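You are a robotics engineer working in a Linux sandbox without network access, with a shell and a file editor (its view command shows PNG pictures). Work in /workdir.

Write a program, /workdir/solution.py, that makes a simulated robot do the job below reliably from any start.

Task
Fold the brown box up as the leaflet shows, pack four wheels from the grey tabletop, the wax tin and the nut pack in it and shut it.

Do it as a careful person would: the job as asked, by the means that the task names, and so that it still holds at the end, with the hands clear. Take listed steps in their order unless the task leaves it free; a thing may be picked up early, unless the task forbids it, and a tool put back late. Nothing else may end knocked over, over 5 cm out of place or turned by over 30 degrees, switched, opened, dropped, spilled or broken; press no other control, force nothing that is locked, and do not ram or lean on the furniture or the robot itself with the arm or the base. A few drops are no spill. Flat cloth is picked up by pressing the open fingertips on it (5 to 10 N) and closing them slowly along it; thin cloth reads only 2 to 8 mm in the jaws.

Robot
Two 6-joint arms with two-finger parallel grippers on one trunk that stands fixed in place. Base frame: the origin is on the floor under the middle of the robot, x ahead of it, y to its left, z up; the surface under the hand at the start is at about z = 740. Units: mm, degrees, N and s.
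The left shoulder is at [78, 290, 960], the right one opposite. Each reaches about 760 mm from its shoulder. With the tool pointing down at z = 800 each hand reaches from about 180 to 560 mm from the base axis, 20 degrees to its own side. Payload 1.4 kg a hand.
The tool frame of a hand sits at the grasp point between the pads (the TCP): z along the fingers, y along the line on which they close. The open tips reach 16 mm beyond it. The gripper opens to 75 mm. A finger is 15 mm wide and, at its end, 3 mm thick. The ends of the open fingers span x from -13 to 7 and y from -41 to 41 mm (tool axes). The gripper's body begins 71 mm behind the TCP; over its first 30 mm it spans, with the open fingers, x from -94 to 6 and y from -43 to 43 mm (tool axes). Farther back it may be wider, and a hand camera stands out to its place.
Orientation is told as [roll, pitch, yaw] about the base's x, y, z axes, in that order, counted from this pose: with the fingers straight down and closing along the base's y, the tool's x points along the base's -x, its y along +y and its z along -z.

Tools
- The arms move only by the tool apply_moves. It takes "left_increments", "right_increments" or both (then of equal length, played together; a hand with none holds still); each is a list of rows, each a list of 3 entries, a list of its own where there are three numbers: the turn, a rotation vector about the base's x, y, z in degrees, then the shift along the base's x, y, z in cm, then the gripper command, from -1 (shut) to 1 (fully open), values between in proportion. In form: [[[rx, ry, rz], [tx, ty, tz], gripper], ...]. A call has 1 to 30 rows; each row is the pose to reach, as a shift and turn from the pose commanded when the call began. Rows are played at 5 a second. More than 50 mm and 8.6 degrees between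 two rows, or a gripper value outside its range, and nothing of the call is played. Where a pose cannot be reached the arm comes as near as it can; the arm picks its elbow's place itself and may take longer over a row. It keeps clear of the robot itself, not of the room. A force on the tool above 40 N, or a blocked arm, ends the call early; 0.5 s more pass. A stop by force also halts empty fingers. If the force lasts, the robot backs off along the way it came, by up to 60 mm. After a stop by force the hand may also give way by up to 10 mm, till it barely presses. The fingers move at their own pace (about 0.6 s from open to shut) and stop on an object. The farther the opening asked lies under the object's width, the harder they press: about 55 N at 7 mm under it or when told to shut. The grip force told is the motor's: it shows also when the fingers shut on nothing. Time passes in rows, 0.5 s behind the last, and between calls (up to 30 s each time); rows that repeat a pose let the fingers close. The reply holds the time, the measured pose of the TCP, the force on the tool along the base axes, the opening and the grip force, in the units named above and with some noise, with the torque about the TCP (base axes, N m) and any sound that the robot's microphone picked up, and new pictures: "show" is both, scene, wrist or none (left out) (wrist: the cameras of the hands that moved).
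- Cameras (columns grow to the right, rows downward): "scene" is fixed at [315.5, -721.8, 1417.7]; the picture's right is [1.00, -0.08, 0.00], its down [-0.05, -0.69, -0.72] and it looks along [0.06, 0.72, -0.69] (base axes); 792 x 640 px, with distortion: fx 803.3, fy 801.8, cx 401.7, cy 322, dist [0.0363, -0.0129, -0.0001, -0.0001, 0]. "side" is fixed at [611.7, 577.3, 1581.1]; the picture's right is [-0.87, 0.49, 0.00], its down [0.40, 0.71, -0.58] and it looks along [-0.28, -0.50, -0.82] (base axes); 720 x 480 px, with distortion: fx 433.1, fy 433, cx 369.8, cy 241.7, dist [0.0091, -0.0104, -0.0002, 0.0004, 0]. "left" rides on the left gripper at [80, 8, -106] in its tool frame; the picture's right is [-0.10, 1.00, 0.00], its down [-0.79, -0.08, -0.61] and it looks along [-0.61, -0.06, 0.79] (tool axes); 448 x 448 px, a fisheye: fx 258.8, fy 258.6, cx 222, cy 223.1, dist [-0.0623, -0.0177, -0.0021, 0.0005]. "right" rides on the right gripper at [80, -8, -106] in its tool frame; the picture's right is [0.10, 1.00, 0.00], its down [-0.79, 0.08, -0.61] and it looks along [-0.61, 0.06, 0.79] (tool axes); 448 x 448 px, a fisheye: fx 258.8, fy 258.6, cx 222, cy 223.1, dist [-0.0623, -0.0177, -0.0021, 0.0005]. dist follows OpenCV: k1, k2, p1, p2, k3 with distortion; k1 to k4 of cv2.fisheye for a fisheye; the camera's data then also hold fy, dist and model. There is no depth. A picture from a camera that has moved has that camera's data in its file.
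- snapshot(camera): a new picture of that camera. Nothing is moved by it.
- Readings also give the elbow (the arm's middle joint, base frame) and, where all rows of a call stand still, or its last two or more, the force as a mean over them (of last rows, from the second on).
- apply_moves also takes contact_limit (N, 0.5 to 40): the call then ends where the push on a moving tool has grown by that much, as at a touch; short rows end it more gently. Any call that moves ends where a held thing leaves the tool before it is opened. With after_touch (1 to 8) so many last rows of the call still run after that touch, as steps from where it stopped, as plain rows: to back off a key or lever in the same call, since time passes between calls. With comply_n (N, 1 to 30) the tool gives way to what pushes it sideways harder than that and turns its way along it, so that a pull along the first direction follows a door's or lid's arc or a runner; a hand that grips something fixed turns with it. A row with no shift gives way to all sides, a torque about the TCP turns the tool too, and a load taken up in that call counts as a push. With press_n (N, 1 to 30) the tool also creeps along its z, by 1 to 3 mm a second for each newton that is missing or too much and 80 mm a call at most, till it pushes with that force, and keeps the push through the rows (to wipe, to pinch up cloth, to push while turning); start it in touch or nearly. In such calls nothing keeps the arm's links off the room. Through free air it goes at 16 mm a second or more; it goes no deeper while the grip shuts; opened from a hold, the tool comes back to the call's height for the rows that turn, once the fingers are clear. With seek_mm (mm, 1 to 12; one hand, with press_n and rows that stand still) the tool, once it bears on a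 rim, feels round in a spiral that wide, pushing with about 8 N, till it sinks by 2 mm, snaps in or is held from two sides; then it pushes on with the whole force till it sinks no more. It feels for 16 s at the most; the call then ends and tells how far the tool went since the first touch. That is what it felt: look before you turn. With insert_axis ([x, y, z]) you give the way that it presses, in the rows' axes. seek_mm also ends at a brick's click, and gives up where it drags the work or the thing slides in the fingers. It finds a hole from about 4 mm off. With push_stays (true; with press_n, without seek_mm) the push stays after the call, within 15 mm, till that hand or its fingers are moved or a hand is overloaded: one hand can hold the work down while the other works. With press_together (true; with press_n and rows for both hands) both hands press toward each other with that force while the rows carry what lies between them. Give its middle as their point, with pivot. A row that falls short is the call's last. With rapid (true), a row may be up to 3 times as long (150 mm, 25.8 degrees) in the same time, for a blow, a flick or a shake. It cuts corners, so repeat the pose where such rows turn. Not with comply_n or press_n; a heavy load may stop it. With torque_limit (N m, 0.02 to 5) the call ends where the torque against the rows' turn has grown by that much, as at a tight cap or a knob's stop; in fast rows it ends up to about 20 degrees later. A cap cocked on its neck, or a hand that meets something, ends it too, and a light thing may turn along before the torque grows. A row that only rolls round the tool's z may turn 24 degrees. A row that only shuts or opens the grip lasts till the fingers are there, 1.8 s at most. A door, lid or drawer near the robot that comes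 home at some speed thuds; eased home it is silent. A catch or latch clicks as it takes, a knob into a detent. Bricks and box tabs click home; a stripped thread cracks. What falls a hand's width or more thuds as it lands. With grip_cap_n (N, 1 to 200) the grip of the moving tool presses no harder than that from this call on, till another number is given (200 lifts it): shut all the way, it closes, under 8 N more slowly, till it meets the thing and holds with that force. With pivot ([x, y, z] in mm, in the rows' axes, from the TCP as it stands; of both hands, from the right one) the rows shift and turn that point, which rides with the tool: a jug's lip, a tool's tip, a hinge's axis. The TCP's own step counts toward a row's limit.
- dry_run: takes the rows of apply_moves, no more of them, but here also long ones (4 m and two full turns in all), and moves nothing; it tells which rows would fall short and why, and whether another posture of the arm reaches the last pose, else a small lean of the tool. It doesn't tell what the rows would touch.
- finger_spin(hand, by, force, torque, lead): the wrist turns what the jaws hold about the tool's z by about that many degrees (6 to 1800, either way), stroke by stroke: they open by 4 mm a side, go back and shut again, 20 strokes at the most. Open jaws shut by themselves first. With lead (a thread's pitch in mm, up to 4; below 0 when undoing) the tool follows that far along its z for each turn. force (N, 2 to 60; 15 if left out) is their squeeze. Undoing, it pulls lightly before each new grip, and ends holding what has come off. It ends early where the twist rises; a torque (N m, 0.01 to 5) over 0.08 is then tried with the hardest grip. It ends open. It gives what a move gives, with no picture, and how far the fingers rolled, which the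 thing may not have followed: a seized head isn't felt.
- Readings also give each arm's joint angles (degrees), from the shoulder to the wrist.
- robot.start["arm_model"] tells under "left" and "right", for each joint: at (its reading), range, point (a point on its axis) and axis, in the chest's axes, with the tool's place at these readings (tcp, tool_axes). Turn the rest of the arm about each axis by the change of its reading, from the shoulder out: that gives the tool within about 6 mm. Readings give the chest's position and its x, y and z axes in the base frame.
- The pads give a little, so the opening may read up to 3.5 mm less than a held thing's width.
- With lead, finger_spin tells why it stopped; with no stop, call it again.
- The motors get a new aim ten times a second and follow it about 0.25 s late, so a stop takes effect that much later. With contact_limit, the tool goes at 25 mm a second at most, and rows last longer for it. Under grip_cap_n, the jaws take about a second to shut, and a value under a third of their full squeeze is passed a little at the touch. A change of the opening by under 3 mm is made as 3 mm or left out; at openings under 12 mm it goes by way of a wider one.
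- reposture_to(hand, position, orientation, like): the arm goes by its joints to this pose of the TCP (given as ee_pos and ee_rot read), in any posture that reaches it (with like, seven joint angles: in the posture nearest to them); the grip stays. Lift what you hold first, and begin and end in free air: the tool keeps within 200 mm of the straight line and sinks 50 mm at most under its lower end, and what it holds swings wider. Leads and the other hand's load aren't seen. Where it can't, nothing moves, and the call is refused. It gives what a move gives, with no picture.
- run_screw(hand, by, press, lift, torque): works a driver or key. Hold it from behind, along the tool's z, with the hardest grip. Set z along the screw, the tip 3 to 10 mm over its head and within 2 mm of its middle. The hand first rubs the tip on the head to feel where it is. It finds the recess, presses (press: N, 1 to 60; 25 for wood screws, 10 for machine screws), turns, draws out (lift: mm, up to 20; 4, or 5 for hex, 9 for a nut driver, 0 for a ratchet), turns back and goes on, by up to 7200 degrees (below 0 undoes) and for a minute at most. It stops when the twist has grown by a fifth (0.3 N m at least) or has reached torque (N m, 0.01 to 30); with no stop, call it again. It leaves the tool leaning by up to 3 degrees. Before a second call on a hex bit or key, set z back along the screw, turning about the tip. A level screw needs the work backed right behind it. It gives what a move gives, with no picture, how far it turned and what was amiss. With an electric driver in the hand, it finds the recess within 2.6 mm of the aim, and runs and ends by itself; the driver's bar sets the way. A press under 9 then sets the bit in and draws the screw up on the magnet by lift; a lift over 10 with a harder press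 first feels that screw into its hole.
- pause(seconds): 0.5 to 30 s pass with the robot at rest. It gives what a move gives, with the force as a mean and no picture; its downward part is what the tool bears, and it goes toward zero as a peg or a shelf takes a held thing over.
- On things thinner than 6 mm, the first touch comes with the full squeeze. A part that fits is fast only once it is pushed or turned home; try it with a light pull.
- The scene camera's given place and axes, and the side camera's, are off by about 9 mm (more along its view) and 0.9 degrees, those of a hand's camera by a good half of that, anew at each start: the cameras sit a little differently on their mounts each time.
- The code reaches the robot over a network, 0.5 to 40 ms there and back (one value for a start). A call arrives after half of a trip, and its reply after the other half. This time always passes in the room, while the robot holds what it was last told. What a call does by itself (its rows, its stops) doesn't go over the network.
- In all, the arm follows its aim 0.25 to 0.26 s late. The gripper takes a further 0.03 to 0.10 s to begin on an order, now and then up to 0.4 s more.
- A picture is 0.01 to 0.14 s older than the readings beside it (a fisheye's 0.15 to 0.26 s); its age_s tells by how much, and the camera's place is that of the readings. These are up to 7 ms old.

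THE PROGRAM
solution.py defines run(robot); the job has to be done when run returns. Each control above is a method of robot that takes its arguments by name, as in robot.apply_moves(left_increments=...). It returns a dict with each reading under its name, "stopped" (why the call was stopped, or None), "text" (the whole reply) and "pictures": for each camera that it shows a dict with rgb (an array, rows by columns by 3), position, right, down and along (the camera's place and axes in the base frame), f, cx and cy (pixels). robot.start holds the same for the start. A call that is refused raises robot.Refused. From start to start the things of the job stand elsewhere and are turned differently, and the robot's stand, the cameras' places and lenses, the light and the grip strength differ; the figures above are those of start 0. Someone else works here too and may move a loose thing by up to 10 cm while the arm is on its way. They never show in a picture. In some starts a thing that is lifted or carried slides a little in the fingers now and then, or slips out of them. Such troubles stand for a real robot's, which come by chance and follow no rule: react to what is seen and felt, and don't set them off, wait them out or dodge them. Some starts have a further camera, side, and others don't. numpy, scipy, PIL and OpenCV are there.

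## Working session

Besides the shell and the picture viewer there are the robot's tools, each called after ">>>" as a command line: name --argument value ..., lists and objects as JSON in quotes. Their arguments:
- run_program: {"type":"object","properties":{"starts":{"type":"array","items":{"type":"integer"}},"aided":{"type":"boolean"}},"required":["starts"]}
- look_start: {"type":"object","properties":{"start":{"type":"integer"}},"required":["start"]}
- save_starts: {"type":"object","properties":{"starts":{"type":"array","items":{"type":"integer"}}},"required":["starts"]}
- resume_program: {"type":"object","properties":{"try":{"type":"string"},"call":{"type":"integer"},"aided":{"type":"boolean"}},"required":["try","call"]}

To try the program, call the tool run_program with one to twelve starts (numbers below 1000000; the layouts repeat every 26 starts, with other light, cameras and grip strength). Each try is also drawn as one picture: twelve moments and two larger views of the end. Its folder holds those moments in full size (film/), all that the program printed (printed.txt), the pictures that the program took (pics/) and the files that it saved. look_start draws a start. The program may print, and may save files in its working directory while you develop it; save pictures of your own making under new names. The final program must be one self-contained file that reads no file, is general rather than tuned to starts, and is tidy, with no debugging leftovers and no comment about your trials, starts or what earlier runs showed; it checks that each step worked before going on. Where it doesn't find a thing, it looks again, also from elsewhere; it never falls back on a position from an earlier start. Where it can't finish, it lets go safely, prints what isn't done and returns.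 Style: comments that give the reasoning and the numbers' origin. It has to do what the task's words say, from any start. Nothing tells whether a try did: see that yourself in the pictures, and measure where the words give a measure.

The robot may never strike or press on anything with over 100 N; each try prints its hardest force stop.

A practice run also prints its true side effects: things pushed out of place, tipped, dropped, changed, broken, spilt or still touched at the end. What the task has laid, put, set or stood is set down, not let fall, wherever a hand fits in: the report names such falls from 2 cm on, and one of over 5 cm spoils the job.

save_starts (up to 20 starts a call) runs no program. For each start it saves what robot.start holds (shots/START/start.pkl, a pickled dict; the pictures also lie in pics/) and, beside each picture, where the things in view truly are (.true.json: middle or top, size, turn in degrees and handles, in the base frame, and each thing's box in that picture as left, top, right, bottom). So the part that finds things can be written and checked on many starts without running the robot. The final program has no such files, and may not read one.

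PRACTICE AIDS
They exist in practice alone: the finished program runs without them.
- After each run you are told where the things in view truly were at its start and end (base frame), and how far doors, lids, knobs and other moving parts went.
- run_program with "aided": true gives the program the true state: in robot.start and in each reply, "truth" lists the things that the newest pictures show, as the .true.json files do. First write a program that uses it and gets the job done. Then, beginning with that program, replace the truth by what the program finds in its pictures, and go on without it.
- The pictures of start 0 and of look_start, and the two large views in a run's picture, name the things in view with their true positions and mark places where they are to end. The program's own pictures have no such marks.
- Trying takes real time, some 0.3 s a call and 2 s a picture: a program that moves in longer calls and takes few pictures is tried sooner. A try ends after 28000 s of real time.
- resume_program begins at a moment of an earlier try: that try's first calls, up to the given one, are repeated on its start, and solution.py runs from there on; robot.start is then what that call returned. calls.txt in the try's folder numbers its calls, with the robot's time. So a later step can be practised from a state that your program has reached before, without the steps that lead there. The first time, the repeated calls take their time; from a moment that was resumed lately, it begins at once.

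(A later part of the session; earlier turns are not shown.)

```bash
cd /workdir && cat src/d_work.py src/g_job.py
```

```text
# ---------------------------------------------------------------- small moves and looks

TIP = A([0.0, 0.0, 15.7])           # the middle between the fingers' ends, in tool axes
HOME = {"left": A([290.0, 220.0, 960.0]), "right": A([290.0, -380.0, 960.0])}
HOLD = 16.0                         # N on the floor panel; twice what it takes to fold a wall
HAND_BALLS = len(hand_spheres(0)) + 5


def steps(first, last, size=10):
    return np.linspace(first, last, 2 + int(abs(last - first) / size))[1:]


def heading(hand, place):
    """The direction from the shoulder to that place."""
    return np.degrees(np.arctan2(place[1] - 300 * SIGN[hand], place[0] - 60))


def leaning(yaw, lean):
    """Fingers down, the wrist leant toward the camera's side, and all turned by yaw. The jaws stay level."""
    return turn(yaw * Z) @ turn(-lean * Y) @ DOWN


class Worker:
    def __init__(self, robot):
        self.belief = Belief()
        self.hands = Hands(robot, self.belief)
        self.fixed_cameras = [name for name in robot.start["pictures"] if name not in SIGN]
        self.last_out = "right"         # the hand that set out last; the other one may be holding the box for it

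    def at(self, place, rot, opening, point=TIP, push=(0, 0, 0), panel="floor", angle=None, folds=()):
        """An aim given in the flat blank's coordinates, carried along by that panel (folded to that angle)."""
        angles = {**self.belief.angles(), **dict(folds), **({} if angle is None else {panel: angle})}
        axes, shift = panel_frames(angles, *self.belief.box())[panel]
        return Aim(axes @ A(place, float) + shift, axes @ rot, opening, point, axes @ A(push, float))

    def way(self, vector):
        return self.belief.box()[0] @ A(vector, float)

    def angle(self, crease):
        return self.belief.angles()[crease]

    def opening(self, hand):
        return self.hands.reply[hand + "_opening"]

    def miss(self, hand):
        """From where the hand is to where it is meant to be."""
        aim = self.hands.aim(hand)
        return aim.place - self.hands.place(hand, aim.point)

    def tightness(self, hand, aim, obstacles=np.zeros((0, 3)), room=0):
        """How much clearance a pose lacks: to the joints' ends, a stretched elbow, the robot's base (kept clear, by
        the readings, below x = 163 and z = 850), the leaflet's corner of the table, and the obstacles. 0 if all is free."""
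        joints = inverse(hand, aim.tcp, aim.rot)
        if joints is None:
            return 999
        read = joints - self.belief.joint_error(hand)
        x, _, z, radius = arm_spheres(hand, read, aim.opening)[:HAND_BALLS].T
        base = (np.maximum(x - 163, z - 850) - radius).min()
        x, y, z, _ = arm_spheres(hand, joints, aim.opening)[:HAND_BALLS].T
        leaflet = (np.maximum(np.interp(y, [30, 130, 400], [600, 550, 490]) + 0.3 * (z - TABLE) - x, 30 - y) - radius).min()
        gap = (cdist(obstacles, np.c_[x, y, z]) - radius).min(initial=room)
        return np.maximum([3 * (10 - joint_margin(read)), 52 - joints[2], 2 * (15 - base), (10 - leaflet) / 4, 3 * (room - gap)], 0).sum()

    def go(self, hand, *aims, **options):
        self.both({hand: list(aims)}, **options)

    def both(self, paths, yielding=False, **options):
        """Card that yields or snaps through is taken for a lost load or a blow, and stops the call.
        Where that is to be expected, go on from the nearest aim."""
        first = next(iter(paths))
        for _ in range(3):
            if self.hands.move(paths, **options):
                return
            if not (yielding and self.hands.reply["stopped"]):
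                break
            done = np.argmin([np.linalg.norm(aim.tcp - self.hands.place(first)) for aim in paths[first]])
            paths = {hand: path[min(done, len(path) - 1):] for hand, path in paths.items()}
        raise Unfinished("a move was stopped: " + self.hands.trouble)

    def travel(self, hand, goal, *then, height=None, **options):
        """Through free air by the joints, which never leaves the arm's reach. The way arches over the whole box,
        or else up to the height given and as much more as keeps the hand off the card."""
        card, start = rim_points(self.belief.frames()), self.hands.aim(hand)
        height = card[:, 2].max() + 70 if height is None else TABLE + height

        def gap(aim):
            return (cdist(card, aim.balls[:, :3]) - aim.balls[:, 3]).min()

        first, last = self.hands.arms[hand].joints_for(start), self.hands.arms[hand].joints_for(goal)
        route, room = [], min(40, gap(start), gap(goal))
        for share in np.linspace(0, 1, 3 + int(np.abs(last - first).max() / 5))[1:-1]:
            tcp, rot = forward(hand, first + share * (last - first) + self.belief.joint_error(hand))[:2]
            aim = Aim(tcp, rot, start.opening + share * (goal.opening - start.opening))
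            lift = max(0, min(height, *(end.tcp[2] + 2 * np.linalg.norm((tcp - end.tcp)[:2]) for end in (start, goal))) - tcp[2])
            lift += next((more for more in range(0, 130, 10) if gap(aim.but((lift + more) * Z)) >= room - 3), 0)
            while lift > 0 and joint_margin(inverse(hand, tcp + lift * Z, rot)) < 3:
                lift = max(0, lift - 5)
            route.append(aim.but(lift * Z))
        if self.is_home(hand):
            self.last_out = hand
        self.go(hand, *route, goal, *then, speed=200, **options)

    def draw_back(self, hand, distance=50, opening=None):
        """Take the push off, so that the fingers don't shoot ahead, then open to that width and draw back along them."""
        aim = self.hands.aim(hand).but(push=0 * Z)
        if opening is not None:
            self.go(hand, aim, aim, aim.but(opening=opening), rest=2, yielding=True)
            aim = aim.but(opening=opening)
        self.go(hand, aim, aim.but(-distance * aim.rot[:, 2]), speed=120, yielding=True)

    def is_home(self, hand, within=30):
        return np.linalg.norm(self.hands.aim(hand).tcp - HOME[hand]) < within

    def go_home(self, hand):
        if not self.is_home(hand, 1):
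            self.travel(hand, Aim(HOME[hand], DOWN, 75), grip_cap_n=200)
        self.hands.restate(hand)

    def withdraw(self, hand, distance=50, opening=None):
        self.draw_back(hand, distance, opening)
        self.go_home(hand)

    def let_go(self):
        """After a mishap: open a little, draw back along the fingers and go home. The hand that holds the box goes
        last, since card that springs back against a finger would else hang on it."""
        for hand in (self.last_out, OTHER[self.last_out]):
            for _ in range(3):
                try:
                    if not self.is_home(hand):
                        self.draw_back(hand, 60, min(75, self.opening(hand) + 20))
                    self.go_home(hand)
                    break
                except Unfinished as trouble:
                    print(f"while the {hand} hand let go, {trouble}")

    def touch(self, hand, aim):
        """Come down on the aim's place and only then push: a blow at speed would stop the arm."""
        free = aim.but(push=0 * Z)
        self.travel(hand, free.but(70 * Z), free.but(12 * Z))
        self.go(hand, free.but(-4 * Z), speed=20)
        self.go(hand, aim.but(-Z))

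    # ----- looking

    def look_from(self, hand, aim, **options):
        self.travel(hand, aim, rest=2, show="wrist", **options)
        return self.hands.look([hand])[0]

    def look_at(self, hand, target, height=170):
        """Point the fingers at the target from the shoulder's side, as near as the box and the other hand allow."""
        other, yaw = OTHER[hand], heading(hand, target)
        obstacles = np.vstack([rim_points(self.belief.frames()), arm_spheres(other, self.hands.arms[other].joints, 75)[:, :3]])
        aims = [Aim(target, leaning(yaw + more, lean), 75, (height + rise) / cos(lean) * Z)
                for rise in (0, 60, 120) for more in (0, 35, -35) for lean in (22, 8, 35)]
        return self.look_from(hand, min(aims, key=lambda aim: self.tightness(hand, aim, obstacles, 60)))

    def observe(self, hands=(), creases=()):
        """Find the box anew with the fixed cameras and with these hands, which are free; if need be from higher up
        and farther afield. The hands look between the box's middle and the panels whose creases are to be measured.
        Returns the views."""
        panels = [self.at([*PANELS[name].corners.mean(0), 0], DOWN, 0, panel=name).place for name in creases]
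        middle = self.belief.box()[1]
        target = middle + 0.7 * (np.mean(panels, 0) - middle) if panels else middle
        for height, distance, angle in ((170, 130, 30), (260, 250, 90)):
            views = self.hands.look(self.fixed_cameras)
            for hand in hands:
                views.append(self.look_at(hand, target, height))
                self.go_home(hand)
            self.belief.box_may_have_moved(8, 3)
            if self.belief.track(views, creases, distance, angle):
                return views
        raise Unfinished("the box was not found again in the shape that it should have")

    def survey(self):
        """Find the flat blank, and measure each arm's errors on it in three postures."""
        self.both({hand: [Aim([330, s * 150, 980], tool_axes(-s * 20), 75)] for hand, s in SIGN.items()}, speed=150, rest=2, show="both")
        views = self.hands.look(SIGN)
        for view in views:
            self.belief.measure_fingertips(view)
            self.go_home(view.name)
        views += self.hands.look(self.fixed_cameras)
        self.belief.assume_box(400, 0, 0, 30, 6)        # the search goes out from the middle of the table
        if not self.belief.track(views, distance=300, angle=60):
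            raise Unfinished("the flat box was not found")
        for hand, s in SIGN.items():
            for place, yaw, lean in (((60, s * 20, 110), -s * 60, (0, 0)), ((50, s * 90, 90), s * 20, (0, s * 25)), ((110, s * 40, 130), 0, (-15, 0))):
                aim = self.at(place, tool_axes(yaw, lean), 75, (0, 0, 0))
                inward = -turn(heading(hand, aim.place) * Z) @ X
                aims = [aim.but(shift * inward) for shift in range(0, 300, 20)]
                view = self.look_from(hand, min(aims, key=lambda aim: self.tightness(hand, aim)))
                self.belief.measure_fingertips(view)
                self.belief.fit([view])
            self.go_home(hand)


# ---------------------------------------------------------------- the job

PACKING_PLACE = (370, -20, -40)     # the lid points away from both hands' ways into the box
SHUTTING_PLACE = (425, -25, -116)   # the front wall faces the left hand and the lid the right


class Job(Folder, Packer):
    def attempt(self, step, done, creases=(), tries=4):
        """Do a step, which begins and ends with the hands clear, and look. Do it again while it isn't done."""
        for _ in range(tries):
            if done():
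                return
            try:
                step()
            except Unfinished as trouble:
                self.recover(trouble)
            self.observe(SIGN, creases)
        if not done():
            raise Unfinished(f"it did not work in {tries} tries")

    def fold(self, step, least):
        """A step that is to leave these creases folded by at least so much."""
        self.attempt(step, lambda: all(self.angle(name) >= angle for name, angle in least.items()), tuple(least))

    def bring(self, pose):
        self.attempt(lambda: self.move_box(pose), lambda: self.is_near(pose))

    def fold_and_lock_front_wall(self):
        """Pictures don't show whether the tabs are in their slots, but their click does."""
        self.attempt(self.fold_front_wall, lambda: self.hands.clicks, FRONT_CREASES)
        self.assume_front_wall_rolled()

    def is_shut(self):
        return self.angle("back wall") + self.angle("lid") > 173

    def plan(self):
        """The steps in the leaflet's order."""
        yield "find the flat box", self.survey
        yield "make room for folding", self.clear_table
        yield "slide the flat box into place", lambda: self.attempt(self.drag_blank, lambda: self.is_near(self.lifting_place(), (18, 35, 1)))
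        yield "fold the right side up", lambda: self.fold(self.fold_right_side, {"right side": 72, "right back ear": -20})
        yield "fold the left side up", lambda: self.fold(self.fold_left_side, {"left side": 72})
        for side in ("right", "left"):
            yield f"fold the {side} front ear in", lambda side=side: self.fold(lambda: self.fold_ear(side, "front"), {side + " front ear": 80})
        yield "fold and lock the front wall", self.fold_and_lock_front_wall
        for side in ("right", "left"):
            yield f"fold the {side} back ear in", lambda side=side: self.fold(lambda: self.fold_ear(side, "back"), {side + " back ear": 80})
        yield "raise the back wall and the lid", lambda: self.fold(self.raise_lid, {"back wall": 22})
        for side in ("right", "left"):
            yield f"fold the {side} wing", lambda side=side: self.fold(lambda: self.fold_wing(side), {side + " lid wing": 75})
        yield "fold the lid's flap", lambda: self.fold(self.fold_flap, {"lid flap": 55})
        yield "turn the box for packing", lambda: self.bring(PACKING_PLACE)
        yield "pack the wheels, the wax tin and the nut pack", self.pack
        yield "turn the box for shutting", lambda: self.bring(SHUTTING_PLACE)
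        yield "shut the lid", lambda: self.attempt(self.shut_lid, self.is_shut, LID_CREASES)
```

```bash
cd /workdir && cat src/f_fold.py
```

```text
# ---------------------------------------------------------------- folding

WORK_PLACE = (385, -55, 0)          # x, y, yaw: both hands reach all round a box here, and stay clear of the leaflet
FRONT_PLACE = (430, -70, -50)       # the front wall faces the left hand
WRIST_TILT = {"left": 28, "right": 14}      # toward the robot: lets the wrist lean far over the box


def easy_axes(hand, place, yaw=0.0, outward=0.0):
    """Fingers down, but leant toward the shoulder where the arm would else be stretched out."""
    inward = unit([60 - place[0], 300 * SIGN[hand] - place[1]])
    for lean in range(0, 50, 5):
        rot = tool_axes(yaw, lean * inward + [0, SIGN[hand] * outward])
        joints = inverse(hand, place - rot @ TIP, rot)
        if joints is not None and joints[2] > 45:
            break
    return rot


class Folder(Worker):
    def press(self, hand, x, y, force=HOLD):
        """Hold the box down with shut fingers."""
        spot = self.at((x, y, CARD), DOWN, 0, push=-force * Z)
        spot = spot.but(rot=easy_axes(hand, spot.place, outward=22))
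        self.touch(hand, spot.but(point=TIP + X * (6.7 if spot.rot[2, 0] < 0 else -13)))

    def braced(self, hand, *aims, hold=-HOLD * Z, **options):
        """Move one hand while the other, which holds the box, leans against its push."""
        holder = self.hands.aim(OTHER[hand])
        paths = {hand: list(aims)}
        if hold is not None:
            paths[OTHER[hand]] = [holder.but(push=hold - aim.push * [1, 1, 0]) for aim in aims]
        self.both(paths, **options)

    def follow(self, hand, aims, most=14, ways=(1, 1, 1), **options):
        """Go through the aims against springy card, adding to their push what each miss shows to be lacking,
        along those of the base's axes that are given."""
        extra = np.zeros(3)
        for aim in aims:
            for _ in range(4):
                push = aim.push + extra
                push *= min(1, most / (np.linalg.norm(push) + 1e-9))
                self.braced(hand, aim.but(push=push), yielding=True, **options)
                miss = self.miss(hand) * ways
                extra = push - aim.push + np.clip(0.7 * self.hands.arms[hand].force_for(miss) * ways, -2, 2)
                if np.linalg.norm(miss) < 6:
                    break

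    def check_hold(self, hand, what, thickness=CARD):
        if not 0.3 * thickness < self.opening(hand) < thickness + 3:
            raise Unfinished(f"the {hand} hand does not hold the {what}")

    def relax(self, hand, push=0 * Z, **options):
        """Take the place where the hand has come to rest as its aim, so that it no longer strains the box."""
        aim = self.hands.aim(hand)
        self.go(hand, aim.but(place=self.hands.place(hand, aim.point), push=push), **options)

    def pinch(self, hand, what, thickness=CARD, relax=True):
        self.go(hand, self.hands.aim(hand).but(opening=0), rest=3, yielding=True)
        self.check_hold(hand, what, thickness)
        if relax:
            self.relax(hand)

    def roll(self, hand, crease, end, push=-3 * Z, **options):
        """Swing the pinched card about its crease. The slight push keeps the crease on the table."""
        (axes, shift), start = self.belief.frames()[crease], self.angle(crease)
        axis, pivot = axes @ PANELS[crease].axis, axes @ PANELS[crease].pivot + shift
        aim = self.hands.aim(hand).but(push=push)
        self.go(hand, *[aim.turned(axis * (angle - start), pivot) for angle in steps(start, end)], **options)
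        self.check_hold(hand, crease)
        self.belief.assume_crease(crease, end, 3)

    # ----- moving the box

    def is_near(self, pose, within=(18, 18, 5)):
        return (np.abs(self.belief.x[POSE] - pose) < within).all()

    def lifting_place(self):
        """Where the right hand reaches the flat blank's back ear and also, clear of the robot's base, the middle of its side."""
        yaw = self.belief.x[YAW]
        return A([np.interp(yaw, [-32, -5, 14], [440, 378, 336]), -45, yaw])

    def carry_box(self, hand, pose, push=0 * Z):
        """Slide the box to that x, y and yaw with the hand that holds it."""
        change = pose - self.belief.x[POSE]
        aim, middle = self.hands.aim(hand).but(push=push), self.belief.box()[1]
        self.go(hand, *[aim.turned(change[2] * share * Z, middle).but(share * change * [1, 1, 0]) for share in steps(0, 1, 0.13)], rest=1)
        self.belief.x[POSE] += change

    def drag_blank(self):
        """The open fingertips hold better on the card than the card on the table (friction 0.7), so they can slide it."""
        middle = self.at((55, 0, CARD), DOWN, 75).place        # about the centre of its weight
        hand = "right" if middle[1] < 0 else "left"
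        spot = Aim(middle, leaning(heading(hand, middle), 15), 75, TIP + 6.7 * X, -9 * Z)
        way = self.lifting_place() - self.belief.x[POSE]
        self.touch(hand, spot)
        self.carry_box(hand, self.belief.x[POSE] + way, spot.push + 0.7 * 9 * unit(way))
        self.relax(hand, spot.push)
        self.withdraw(hand)

    def tip_box(self, hand, angle, x):
        """Pitch the box about a line across it, by the pinched wall. Returns the aims that lower it again."""
        aim = self.hands.aim(hand).but(push=0 * Z)
        aims = [aim.turned(self.way(Y) * a, self.at((x, 0, 0), DOWN, 0).place) for a in np.linspace(0, angle, 4)]
        self.go(hand, *aims, rest=1)
        return aims[::-1]

    def hold_front(self, flipped, y, height=16, lean=0):
        """The double front wall is a rigid handle for the whole box. The wrist's range lets the left hand
        hold it at yaws of 60 to -55 degrees, and flipped at -20 to -200."""
        grip = self.at((-HALF_X + CARD, y, height), tool_axes(90 if flipped else -90, (0, lean)), 40)
        self.travel("left", grip.but(70 * Z), grip.but(40 * Z), height=125)
        self.go("left", grip)
        self.pinch("left", "front wall", 10)

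    def take_box_to(self, pose):
        """Bring the box there and go on holding it, bearing down as if on the floor panel behind the front wall."""
        if self.belief.x[YAW] > -30:
            self.hold_front(False, 25)
            self.carry_box("left", (350, 15, -50))
            self.withdraw("left", 70, 35)
            self.observe(["left"])
        self.hold_front(True, -68)
        self.carry_box("left", pose)
        self.observe(["right"])

    def bear_down(self):
        """The hand on the front wall presses as if on the floor panel behind it."""
        aim, spot = self.hands.aim("left"), self.at((-35, -25, 16), DOWN, 0).place
        self.go("left", aim.but(place=spot, point=(spot - aim.tcp) @ aim.rot, push=-HOLD * Z))

    # ----- the sides

    def side_pinch(self, side, angle, opening, x=0, depth=25, tilt=None):
        """The fingers astride a side wall, their ends so far down from its upper edge."""
        s = SIGN[side]
        rot = turn(-s * 90 * X) @ turn(-(WRIST_TILT[side] if tilt is None else tilt) * Y) @ DOWN
        return self.at((x, s * (HALF_Y + WALL - depth), CARD / 2), rot, opening, panel=side + " side", angle=angle)

    def take_side(self, side, **where):
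        self.travel(side, self.side_pinch(side, None, 36, depth=-25, **where))
        astride = self.side_pinch(side, None, 36, **where)
        self.go(side, astride.but(max(0, TABLE + 6 - astride.lowest) * Z), speed=40)
        self.pinch(side, side + " side")

    def hold_right_side(self):
        """Pinch the right side, and slide the box to the work place by it."""
        self.take_side("right")
        if not self.is_near(WORK_PLACE):
            self.roll("right", "right side", 85, 0 * Z)
            self.carry_box("right", WORK_PLACE)
            self.observe(["left"])

    def return_to_work_place(self):
        if not self.is_near(WORK_PLACE, (40, 40, 12)):
            self.hold_right_side()
            self.withdraw("right", opening=30)
            self.observe(SIGN)

    def set_side(self, side):
        """Card keeps about 0.6 of the angle to which it was held, so the wall is folded over till its ears touch."""
        self.roll(side, side + " side", 140, rest=40)
        self.roll(side, side + " side", 85, 0 * Z)
        self.withdraw(side, opening=30)
        self.belief.assume_crease(side + " side", 82, 3)

    def lift_back_ear(self):
        """No finger gets under flat card. But a finger's corner, pushed on the cut edge of the small
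        back ear, lifts it by friction; the ear then stays up by some 20 degrees."""
        rot = turn(14.6 * Z) @ turn(12 * X) @ turn(-5 * Y) @ DOWN        # one corner of one finger leads
        corner, edge, out = A([6.7, -20, 15.7]), A([124.2, -154, 0]), A([0.447, -0.894, 0])

        def on_ear(gap, push, angle=0, rise=0):
            aim = self.at(edge + gap * out, DOWN, 40, corner, push, "right back ear", angle)
            return aim.but(rise * Z, rot=self.way(rot))

        self.travel("right", on_ear(10, 0 * Z, rise=40), on_ear(6, 0 * Z, rise=8))
        self.go("right", on_ear(3, -Z), speed=25)
        self.go("right", on_ear(-3, -5.5 * out - Z), speed=10)
        self.go("right", *[on_ear(-3, -5.5 * out + Z * min(2, a / 12), a, 1.5 + min(4, a / 6)) for a in steps(0, 48, 8)], speed=50, rest=8)
        self.go("right", self.hands.aim("right").but(self.way([6, -25, -5]), push=0 * Z))
        self.belief.assume_crease("right back ear", 20, 8)

    def raise_right_side(self):
        """The lower finger goes under the raised ear. Shutting the jaws on it swings the side up."""
        rot, corner = turn(45 * X) @ DOWN, A([6.7, -27.5, 15.7])
        self.travel("right", self.at((104, -178, 30), rot, 55, corner), self.at((104, -170, 6), rot, 55, corner), height=40)
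        self.go("right", self.at((104, -146, 5), rot, 55, corner), speed=30)
        self.go("right", self.at((104, -142, 7), rot, 40, A([6.7, -20, 15.7])), self.side_pinch("right", 45, 0, 111, 22, 0), speed=30, yielding=True)
        self.pinch("right", "right back ear")
        self.belief.assume_crease("right side", 45, 6)
        self.withdraw("left")
        self.roll("right", "right side", 90, rest=8)
        self.roll("right", "right side", 50, 0 * Z)
        self.draw_back("right", opening=30)
        self.belief.assume_crease("right side", 45, 6)
        self.belief.assume_crease("right back ear", 5, 8)

    def fold_right_side(self):
        if self.angle("right side") < 25:
            self.press("left", 0, 20)
            if self.angle("right back ear") < 15:
                self.lift_back_ear()
            self.raise_right_side()
            self.observe(["right"], ("right side",))
        self.hold_right_side()
        self.set_side("right")

    def raise_left_side(self):
        """The right hand tips the blank's front up, so that the left hand's lower finger gets under the left side."""
        self.hold_right_side()
        lower = self.tip_box("right", 10, 150)
        rot, corner = self.way(np.eye(3)).T @ self.side_pinch("left", 45, 0).rot, A([6.7, 37.5, 15.7])
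        self.travel("left", self.at((-45, 215, 60), rot, 75, corner), self.at((-45, 190, 7), rot, 75, corner))
        self.go("left", self.at((-45, 140, 6), rot, 75, corner))
        self.go("right", *lower)
        self.go("left", self.side_pinch("left", 45, 0, -35), speed=30, yielding=True)
        self.pinch("left", "left side")
        self.withdraw("right", opening=30)
        self.belief.assume_crease("left side", 45, 6)

    def fold_left_side(self):
        if self.angle("left side") < 25:
            self.raise_left_side()
        else:
            self.take_side("left")
        self.set_side("left")

    # ----- the ears

    def fold_ear(self, side, end):
        """The inner finger sweeps the ear round, then the jaws fold it nearly flat against its wall."""
        s, name = SIGN[side], f"{side} {end} ear"
        ahead = 1 if end == "back" else -1
        if end == "front":
            self.return_to_work_place()
        elif not self.is_near((345, -85, 0), (25, 25, 8)):
            self.hold_front(False, 25)
            self.carry_box("left", (345, -85, 0))
            self.withdraw("left", 70, 35)
            self.observe(SIGN)
        rot = self.side_pinch(side, None, 0, tilt=10 if end == "back" else 5).rot

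        def against(angle, opening, gap=0, force=0):
            # A finger touches the ear's upper edge 15 mm behind its end, with its straight or its sloping side.
            # Nearer the crease than 40 mm, it would fold the softened wall instead.
            point = (6.7 if end == "back" else -28, -s * (opening / 2 + 2), 0.7)
            reach = np.interp(angle, [90, 140], [40, 44 if end == "back" else 50])
            aim = self.at((ahead * (78.5 + reach), s * 159, -2 - gap), DOWN, opening, point, panel=name, angle=angle)
            return aim.but(rot=rot, push=self.way(-ahead * force * sin(angle) * X))

        def closing(angle, force=0):
            return against(angle, min(70, 6 + 42 * sin(angle) + (162 - angle)), 0, force)

        start = self.angle(name)
        self.press(OTHER[side], 10, -s * 50, 10)
        self.travel(side, against(start, 70, 12).but(45 * Z), against(start, 70, 12), height=130)
        self.go(side, *[closing(angle, 1.5) for angle in steps(start, 162)], speed=80, rest=25, yielding=True)
        self.go(side, *map(closing, steps(162, 80)), speed=120, yielding=True)
        self.go(side, self.hands.aim(side).but(45 * Z), speed=120)
        self.belief.assume_crease(name, 86, 6)
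        self.withdraw(OTHER[side])
        self.go_home(side)

    # ----- the front wall

    def on_front_flap(self, wall, top, inner, lean, opening, force, reach):
        """The left hand's farther fingertip on the outside of the inner wall, with the three creases at these angles."""
        axes, shift = panel_frames(dict(zip(FRONT_CREASES, (wall, top, inner))))["inner wall"]
        corner = np.interp(wall + top + inner, [160, 200], [3, 0])
        return self.at(axes @ A([-reach, 25, 0]) + shift, tool_axes(-90, (-lean, 0)), opening, (0, opening / 2 + corner, TIP[2]), force * axes[:, 2])

    def curling(self, bend, wall=90, effort=1):
        """The farther fingertip curls the wall top and the inner wall over by so much in all,
        while the nearer one comes to lie outside the front wall."""
        top, reach = min(max(bend - 15, bend / 2), 98), np.interp(bend, [24, 60], [167, 173])
        lean = min(45, np.interp(bend, [20, 45, 80, 110, 125], [45, 35, 18, 5, 0]) + 90 - wall)
        force = effort * np.interp(bend, [0, 45, 80, 120], [0, 330, 330, 300]) / (reach - 135)      # the creases' moment (N mm) over the lever
        tip = self.on_front_flap(wall, top, bend - top, lean, 0, 0, reach)
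        span = (tip.place - self.at((-HALF_X, 0, CARD / 2), DOWN, 0).place) @ self.way([sin(wall), 0, cos(wall)]) + CARD / 2
        aim = self.on_front_flap(wall, top, bend - top, lean, span / sin(wall + lean) + np.interp(bend, [30, 85, 110], [30, 5, 0]), force, reach)
        return aim.but(push=aim.push + self.way(X) * max(0, 3.5 - aim.push @ self.way(X)))

    def hold_for_front_wall(self):
        """Held a little beyond upright, the right side's edge is a stop for the front wall."""
        if not self.is_near(FRONT_PLACE, (40, 40, 12)):
            self.return_to_work_place()
        self.take_side("right", x=15, tilt=-20)
        self.roll("right", "right side", 93, 0 * Z)
        self.carry_box("right", FRONT_PLACE)
        self.observe(["left"])

    def raise_front_wall(self):
        """The right hand tips the box, so that the left fingers get under the flat wall and can push it up."""
        held = self.hands.aim("right")
        self.tip_box("right", 9, 150)
        low = self.at((-155, 25, 14), tool_axes(-90, (-45, 0)), 0)
        self.travel("left", low.but(self.way([-50, 0, 60])), low.but(self.way([-45, 0, 3])))
        self.go("left", low)
        under = self.on_front_flap(14, 7, 6, 45, 0, 2.5, 152)
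        self.both({"right": [held.but(push=-5 * Z - under.push * [1, 1, 0])], "left": [under]}, speed=40)
        self.braced("left", under)
        self.braced("left", *[self.on_front_flap(angle, 8, 7, 45, max(0, angle - 45), 3.5, 158) for angle in steps(14, 88)])
        for name, angle in (("front wall", 89), ("wall top", 6), ("inner wall", 5), ("left front ear", 90), ("right front ear", 90)):
            self.belief.assume_crease(name, angle, 3)
        self.belief.box_may_have_moved(6, 2)
        self.belief.fit(self.hands.look([*self.fixed_cameras, "left"]))

    def raise_sprung_wall(self, bend):
        """A wall that has sprung half way back is taken between the jaws as it stands."""
        wall = self.angle("front wall")
        first = self.curling(bend - 10, wall).but(push=0 * Z)
        first = first.but(opening=min(75, first.opening + 12))
        self.travel("left", first.but(-50 * first.rot[:, 2]), height=125)
        self.go("left", first)
        self.follow("left", [self.curling(bend, angle, 0) for angle in steps(wall, 90)])

    def roll_front_wall(self, start):
        def astride(opening, height, down, lean=0):
            return self.at((-HALF_X - CARD / 2, 25, height), tool_axes(-90, (0, lean)), opening, (0, -opening / 2, TIP[2]), (2, 0, -down))

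        self.belief.assume_crease("right side", 93, 2)
        self.roll("right", "right side", 89, -5 * Z)        # the inner wall has to pass between the sides
        self.follow("left", [self.curling(bend) for bend in range(24, 61, 12) if bend > start])
        # From here on a harder push inward would only bend the ears into the inner wall's way.
        self.follow("left", [self.curling(bend) for bend in range(72, 121, 12) if bend > start - 12], ways=Z)
        self.follow("left", [astride(36, 24, 10), astride(31, 19, 8)], most=18, ways=Z)
        # The sloping wall bears the hand up till it is nearly upright. The lean makes room for the right hand.
        for opening, down, lean in ((24, 6, 0), (17, 4, 0), (12, 3, 0), (12, 3, 24), (0, 2, 24)):
            self.braced("left", astride(max(opening, 9), 20, down, lean).but(opening=opening), yielding=True, rest=2)
        self.check_hold("left", "front wall", 10)
        self.assume_front_wall_rolled()
        self.relax("left", -2 * Z)
        self.withdraw("right", opening=30)

    def assume_front_wall_rolled(self):
        for name, angle in (("front wall", 90), ("wall top", 80), ("inner wall", 100), ("right side", 88), ("left side", 88)):
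            self.belief.assume_crease(name, angle, 2)

    def lock_front_wall(self):
        """The right hand presses on the wall's top while the left jaws hold the tabs over their slots. They click
        home at about 22 N once the jaws let the inner wall slide; if not, the jaws squeeze them into line again."""
        self.observe(["right"])
        top = self.at((-HALF_X + CARD, -90, WALL + CARD), tool_axes(0, (0, -10)), 0, TIP - 3 * X, -27 * Z)
        self.go("left", self.hands.aim("left"), grip_cap_n=7, rest=4, yielding=True)
        self.touch("right", top)
        for opening, force in ((14, 27), (0, 29), (14, 31), (0, 27), (14, 33)):
            self.go("right", top.but(push=-force * Z), rest=2, yielding=True)
            self.go("left", self.hands.aim("left").but(opening=opening), grip_cap_n=30, rest=5, yielding=True)
            if self.hands.clicks:
                break
        self.withdraw("left", 70, 35)
        self.withdraw("right", 30)

    def fold_front_wall(self):
        bend = self.angle("wall top") + self.angle("inner wall")
        if bend > 150:
            self.hold_front(False, 25, lean=24)
        else:
            self.hold_for_front_wall()
            if self.angle("front wall") < 25:
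                self.raise_front_wall()
            else:
                self.raise_sprung_wall(bend)
            self.roll_front_wall(bend)
        self.lock_front_wall()

    # ----- the lid

    def flap_pinch(self, opening, wall, flap, tilt=20, push=(0, 0, 0)):
        """The right hand's fingers astride the flap's free edge; the push is given in the lid's axes."""
        along, across = A([-cos(tilt), sin(tilt), 0]), A([-sin(tilt), -cos(tilt), 0])
        folds = {"back wall": wall, "lid flap": flap}
        aim = self.at((303, -10, CARD / 2), np.c_[across, np.cross(along, across), along], opening, panel="lid flap", folds=folds)
        return aim.but(push=self.way(turn(-wall * Y) @ A(push, float)))

    def raise_lid(self):
        """Tipping the box lifts the lid's end to where it can be pinched. A pull along the lid keeps its
        own crease straight, so that only the back wall's folds."""
        self.take_box_to((365, 0, -80))
        lower = self.tip_box("left", -21, -HALF_X)
        edge = self.at((-HALF_X, 0, 0), DOWN, 0).place
        first = self.flap_pinch(75, -3, 12).turned(self.way(Y) * -21, edge)
        self.travel("right", first.but(-60 * first.rot[:, 2]), first, height=200)
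        self.pinch("right", "lid flap")
        self.both({"left": lower[1:], "right": [self.flap_pinch(0, wall, 12).turned(self.way(Y) * (wall - 21), edge) for wall in (7, 14, 21)]})
        self.bear_down()
        self.go("right", *[self.flap_pinch(0, wall, 18 - wall / 3, push=(4, 0, 1.8)) for wall in steps(21, 91)], speed=100, rest=25, yielding=True)
        self.go("right", *[self.flap_pinch(0, wall, 0) for wall in steps(91, 42)], speed=100, yielding=True)
        self.belief.assume_crease("back wall", 35, 5)
        self.belief.assume_crease("lid", 0, 3)
        self.belief.assume_crease("lid flap", 0, 5)
        self.withdraw("right", 50, 40)
        self.withdraw("left", 70, 35)

    def fold_wing(self, side):
        """The fingers come along the crease from the lid's free end, so that a roll of the wrist folds the wing."""
        s, name, tilt = SIGN[side], side + " lid wing", 10
        along, across = A([-cos(tilt), -s * sin(tilt), 0]), A([sin(tilt), -s * cos(tilt), 0])

        def astride(angle, opening, folds={"back wall": 55}):
            return self.at((247, s * 132, CARD / 2), np.c_[across, np.cross(along, across), along], opening, (6.7, 0, TIP[2]),
                           panel=name, angle=angle, folds=folds)

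        self.take_box_to((490, -27, -112) if side == "right" else (450, -15, -127))
        self.bear_down()
        start = max(30 if side == "right" else 8, self.angle(name))       # as flat as the wrist's range allows
        first = astride(start, 70, {}).but(rot=astride(start, 70, {"back wall": 53, "lid": 0}).rot)
        self.travel("right", first.but(-95 * first.rot[:, 2]), first, height=280)
        self.pinch("right", name, relax=False)
        self.go("right", *[astride(angle, 0) for angle in steps(start, 160)], rest=40, yielding=True)
        self.check_hold("right", name)
        self.go("right", *[astride(angle, 0) for angle in steps(160, 90)], yielding=True)
        self.belief.assume_crease(name, 90, 4)
        self.withdraw("right", 70, 30)
        self.withdraw("left", 70, 35)

    def fold_flap(self, most=125):
        self.take_box_to((385, -15, -75))
        self.bear_down()
        wall, start = self.angle("back wall"), max(5, self.angle("lid flap"))
        first = self.flap_pinch(50, wall, start, 40)
        self.travel("right", first.but(-60 * first.rot[:, 2]), first, height=280)
        self.pinch("right", "lid flap", relax=False)
        self.go("right", *[self.flap_pinch(0, max(wall - angle / 3, 32), angle, 40) for angle in steps(start, most)], rest=20, yielding=True)
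        self.check_hold("right", "lid flap")
        self.go("right", *[self.flap_pinch(0, wall, 0.56 * most, 40)], yielding=True)
        self.belief.assume_crease("lid flap", 0.57 * most, 5)
        self.withdraw("right", 60, 30)
        self.withdraw("left", 70, 35)

    def move_box(self, pose):
        """With the fingers' ends above what lies in the box."""
        self.hold_front(True, -30, 33)
        self.carry_box("left", pose)
        self.withdraw("left", 60, 35)

    def shut_lid(self):
        def shoehorn(lean):
            return self.at((-HALF_X - CARD / 2, -45, WALL + CARD), tool_axes(180, (-lean, 0)), 30, (-7, 0, TIP[2]), (0, 0, -20))

        def on_lid(wall, lid, force, gap=0):
            aim = self.at((131.3 + 75, 55, -gap), DOWN, 0, TIP - 3 * X, (0, 0, force), "lid", lid, {"back wall": wall})
            return aim.but(rot=self.way(turn(12 * Z) @ tool_axes(90, (np.interp(wall + lid, [33, 90, 180], [78, 52, 25]), 0))))

        self.touch("left", shoehorn(35))
        wall, lid = self.angle("back wall"), self.angle("lid")
        first = on_lid(wall, lid, 0, 15)
        self.travel("right", first.but(-90 * first.rot[:, 2]), first, height=110)
        self.go("right", *[on_lid(wall + share * (90 - wall), lid, 2.7 * share) for share in steps(0, 1, 0.17)])
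        self.follow("right", [on_lid(90, angle, min(4.5, 2.5 + angle / 15)) for angle in (15, 30, 40, 48, 56, 63) if angle > lid], most=9, hold=None)
        self.go("left", *map(shoehorn, (25, 15, 5, -2)), rest=2)
        self.follow("right", [on_lid(90, 74, 5)], most=9, hold=None)
        self.go("right", on_lid(90, 80, 7))
        self.go("left", shoehorn(15), shoehorn(35))
        self.go("left", shoehorn(35).but(self.way([-25, 0, 12]), push=0 * Z))
        self.withdraw("left", 40)
        self.go("right", on_lid(90, 90, 14), rest=25)
        self.belief.assume_crease("back wall", 88, 3)
        self.belief.assume_crease("lid", 92, 3)
        self.belief.assume_crease("lid flap", 88, 2)
        self.withdraw("right", 60)
```

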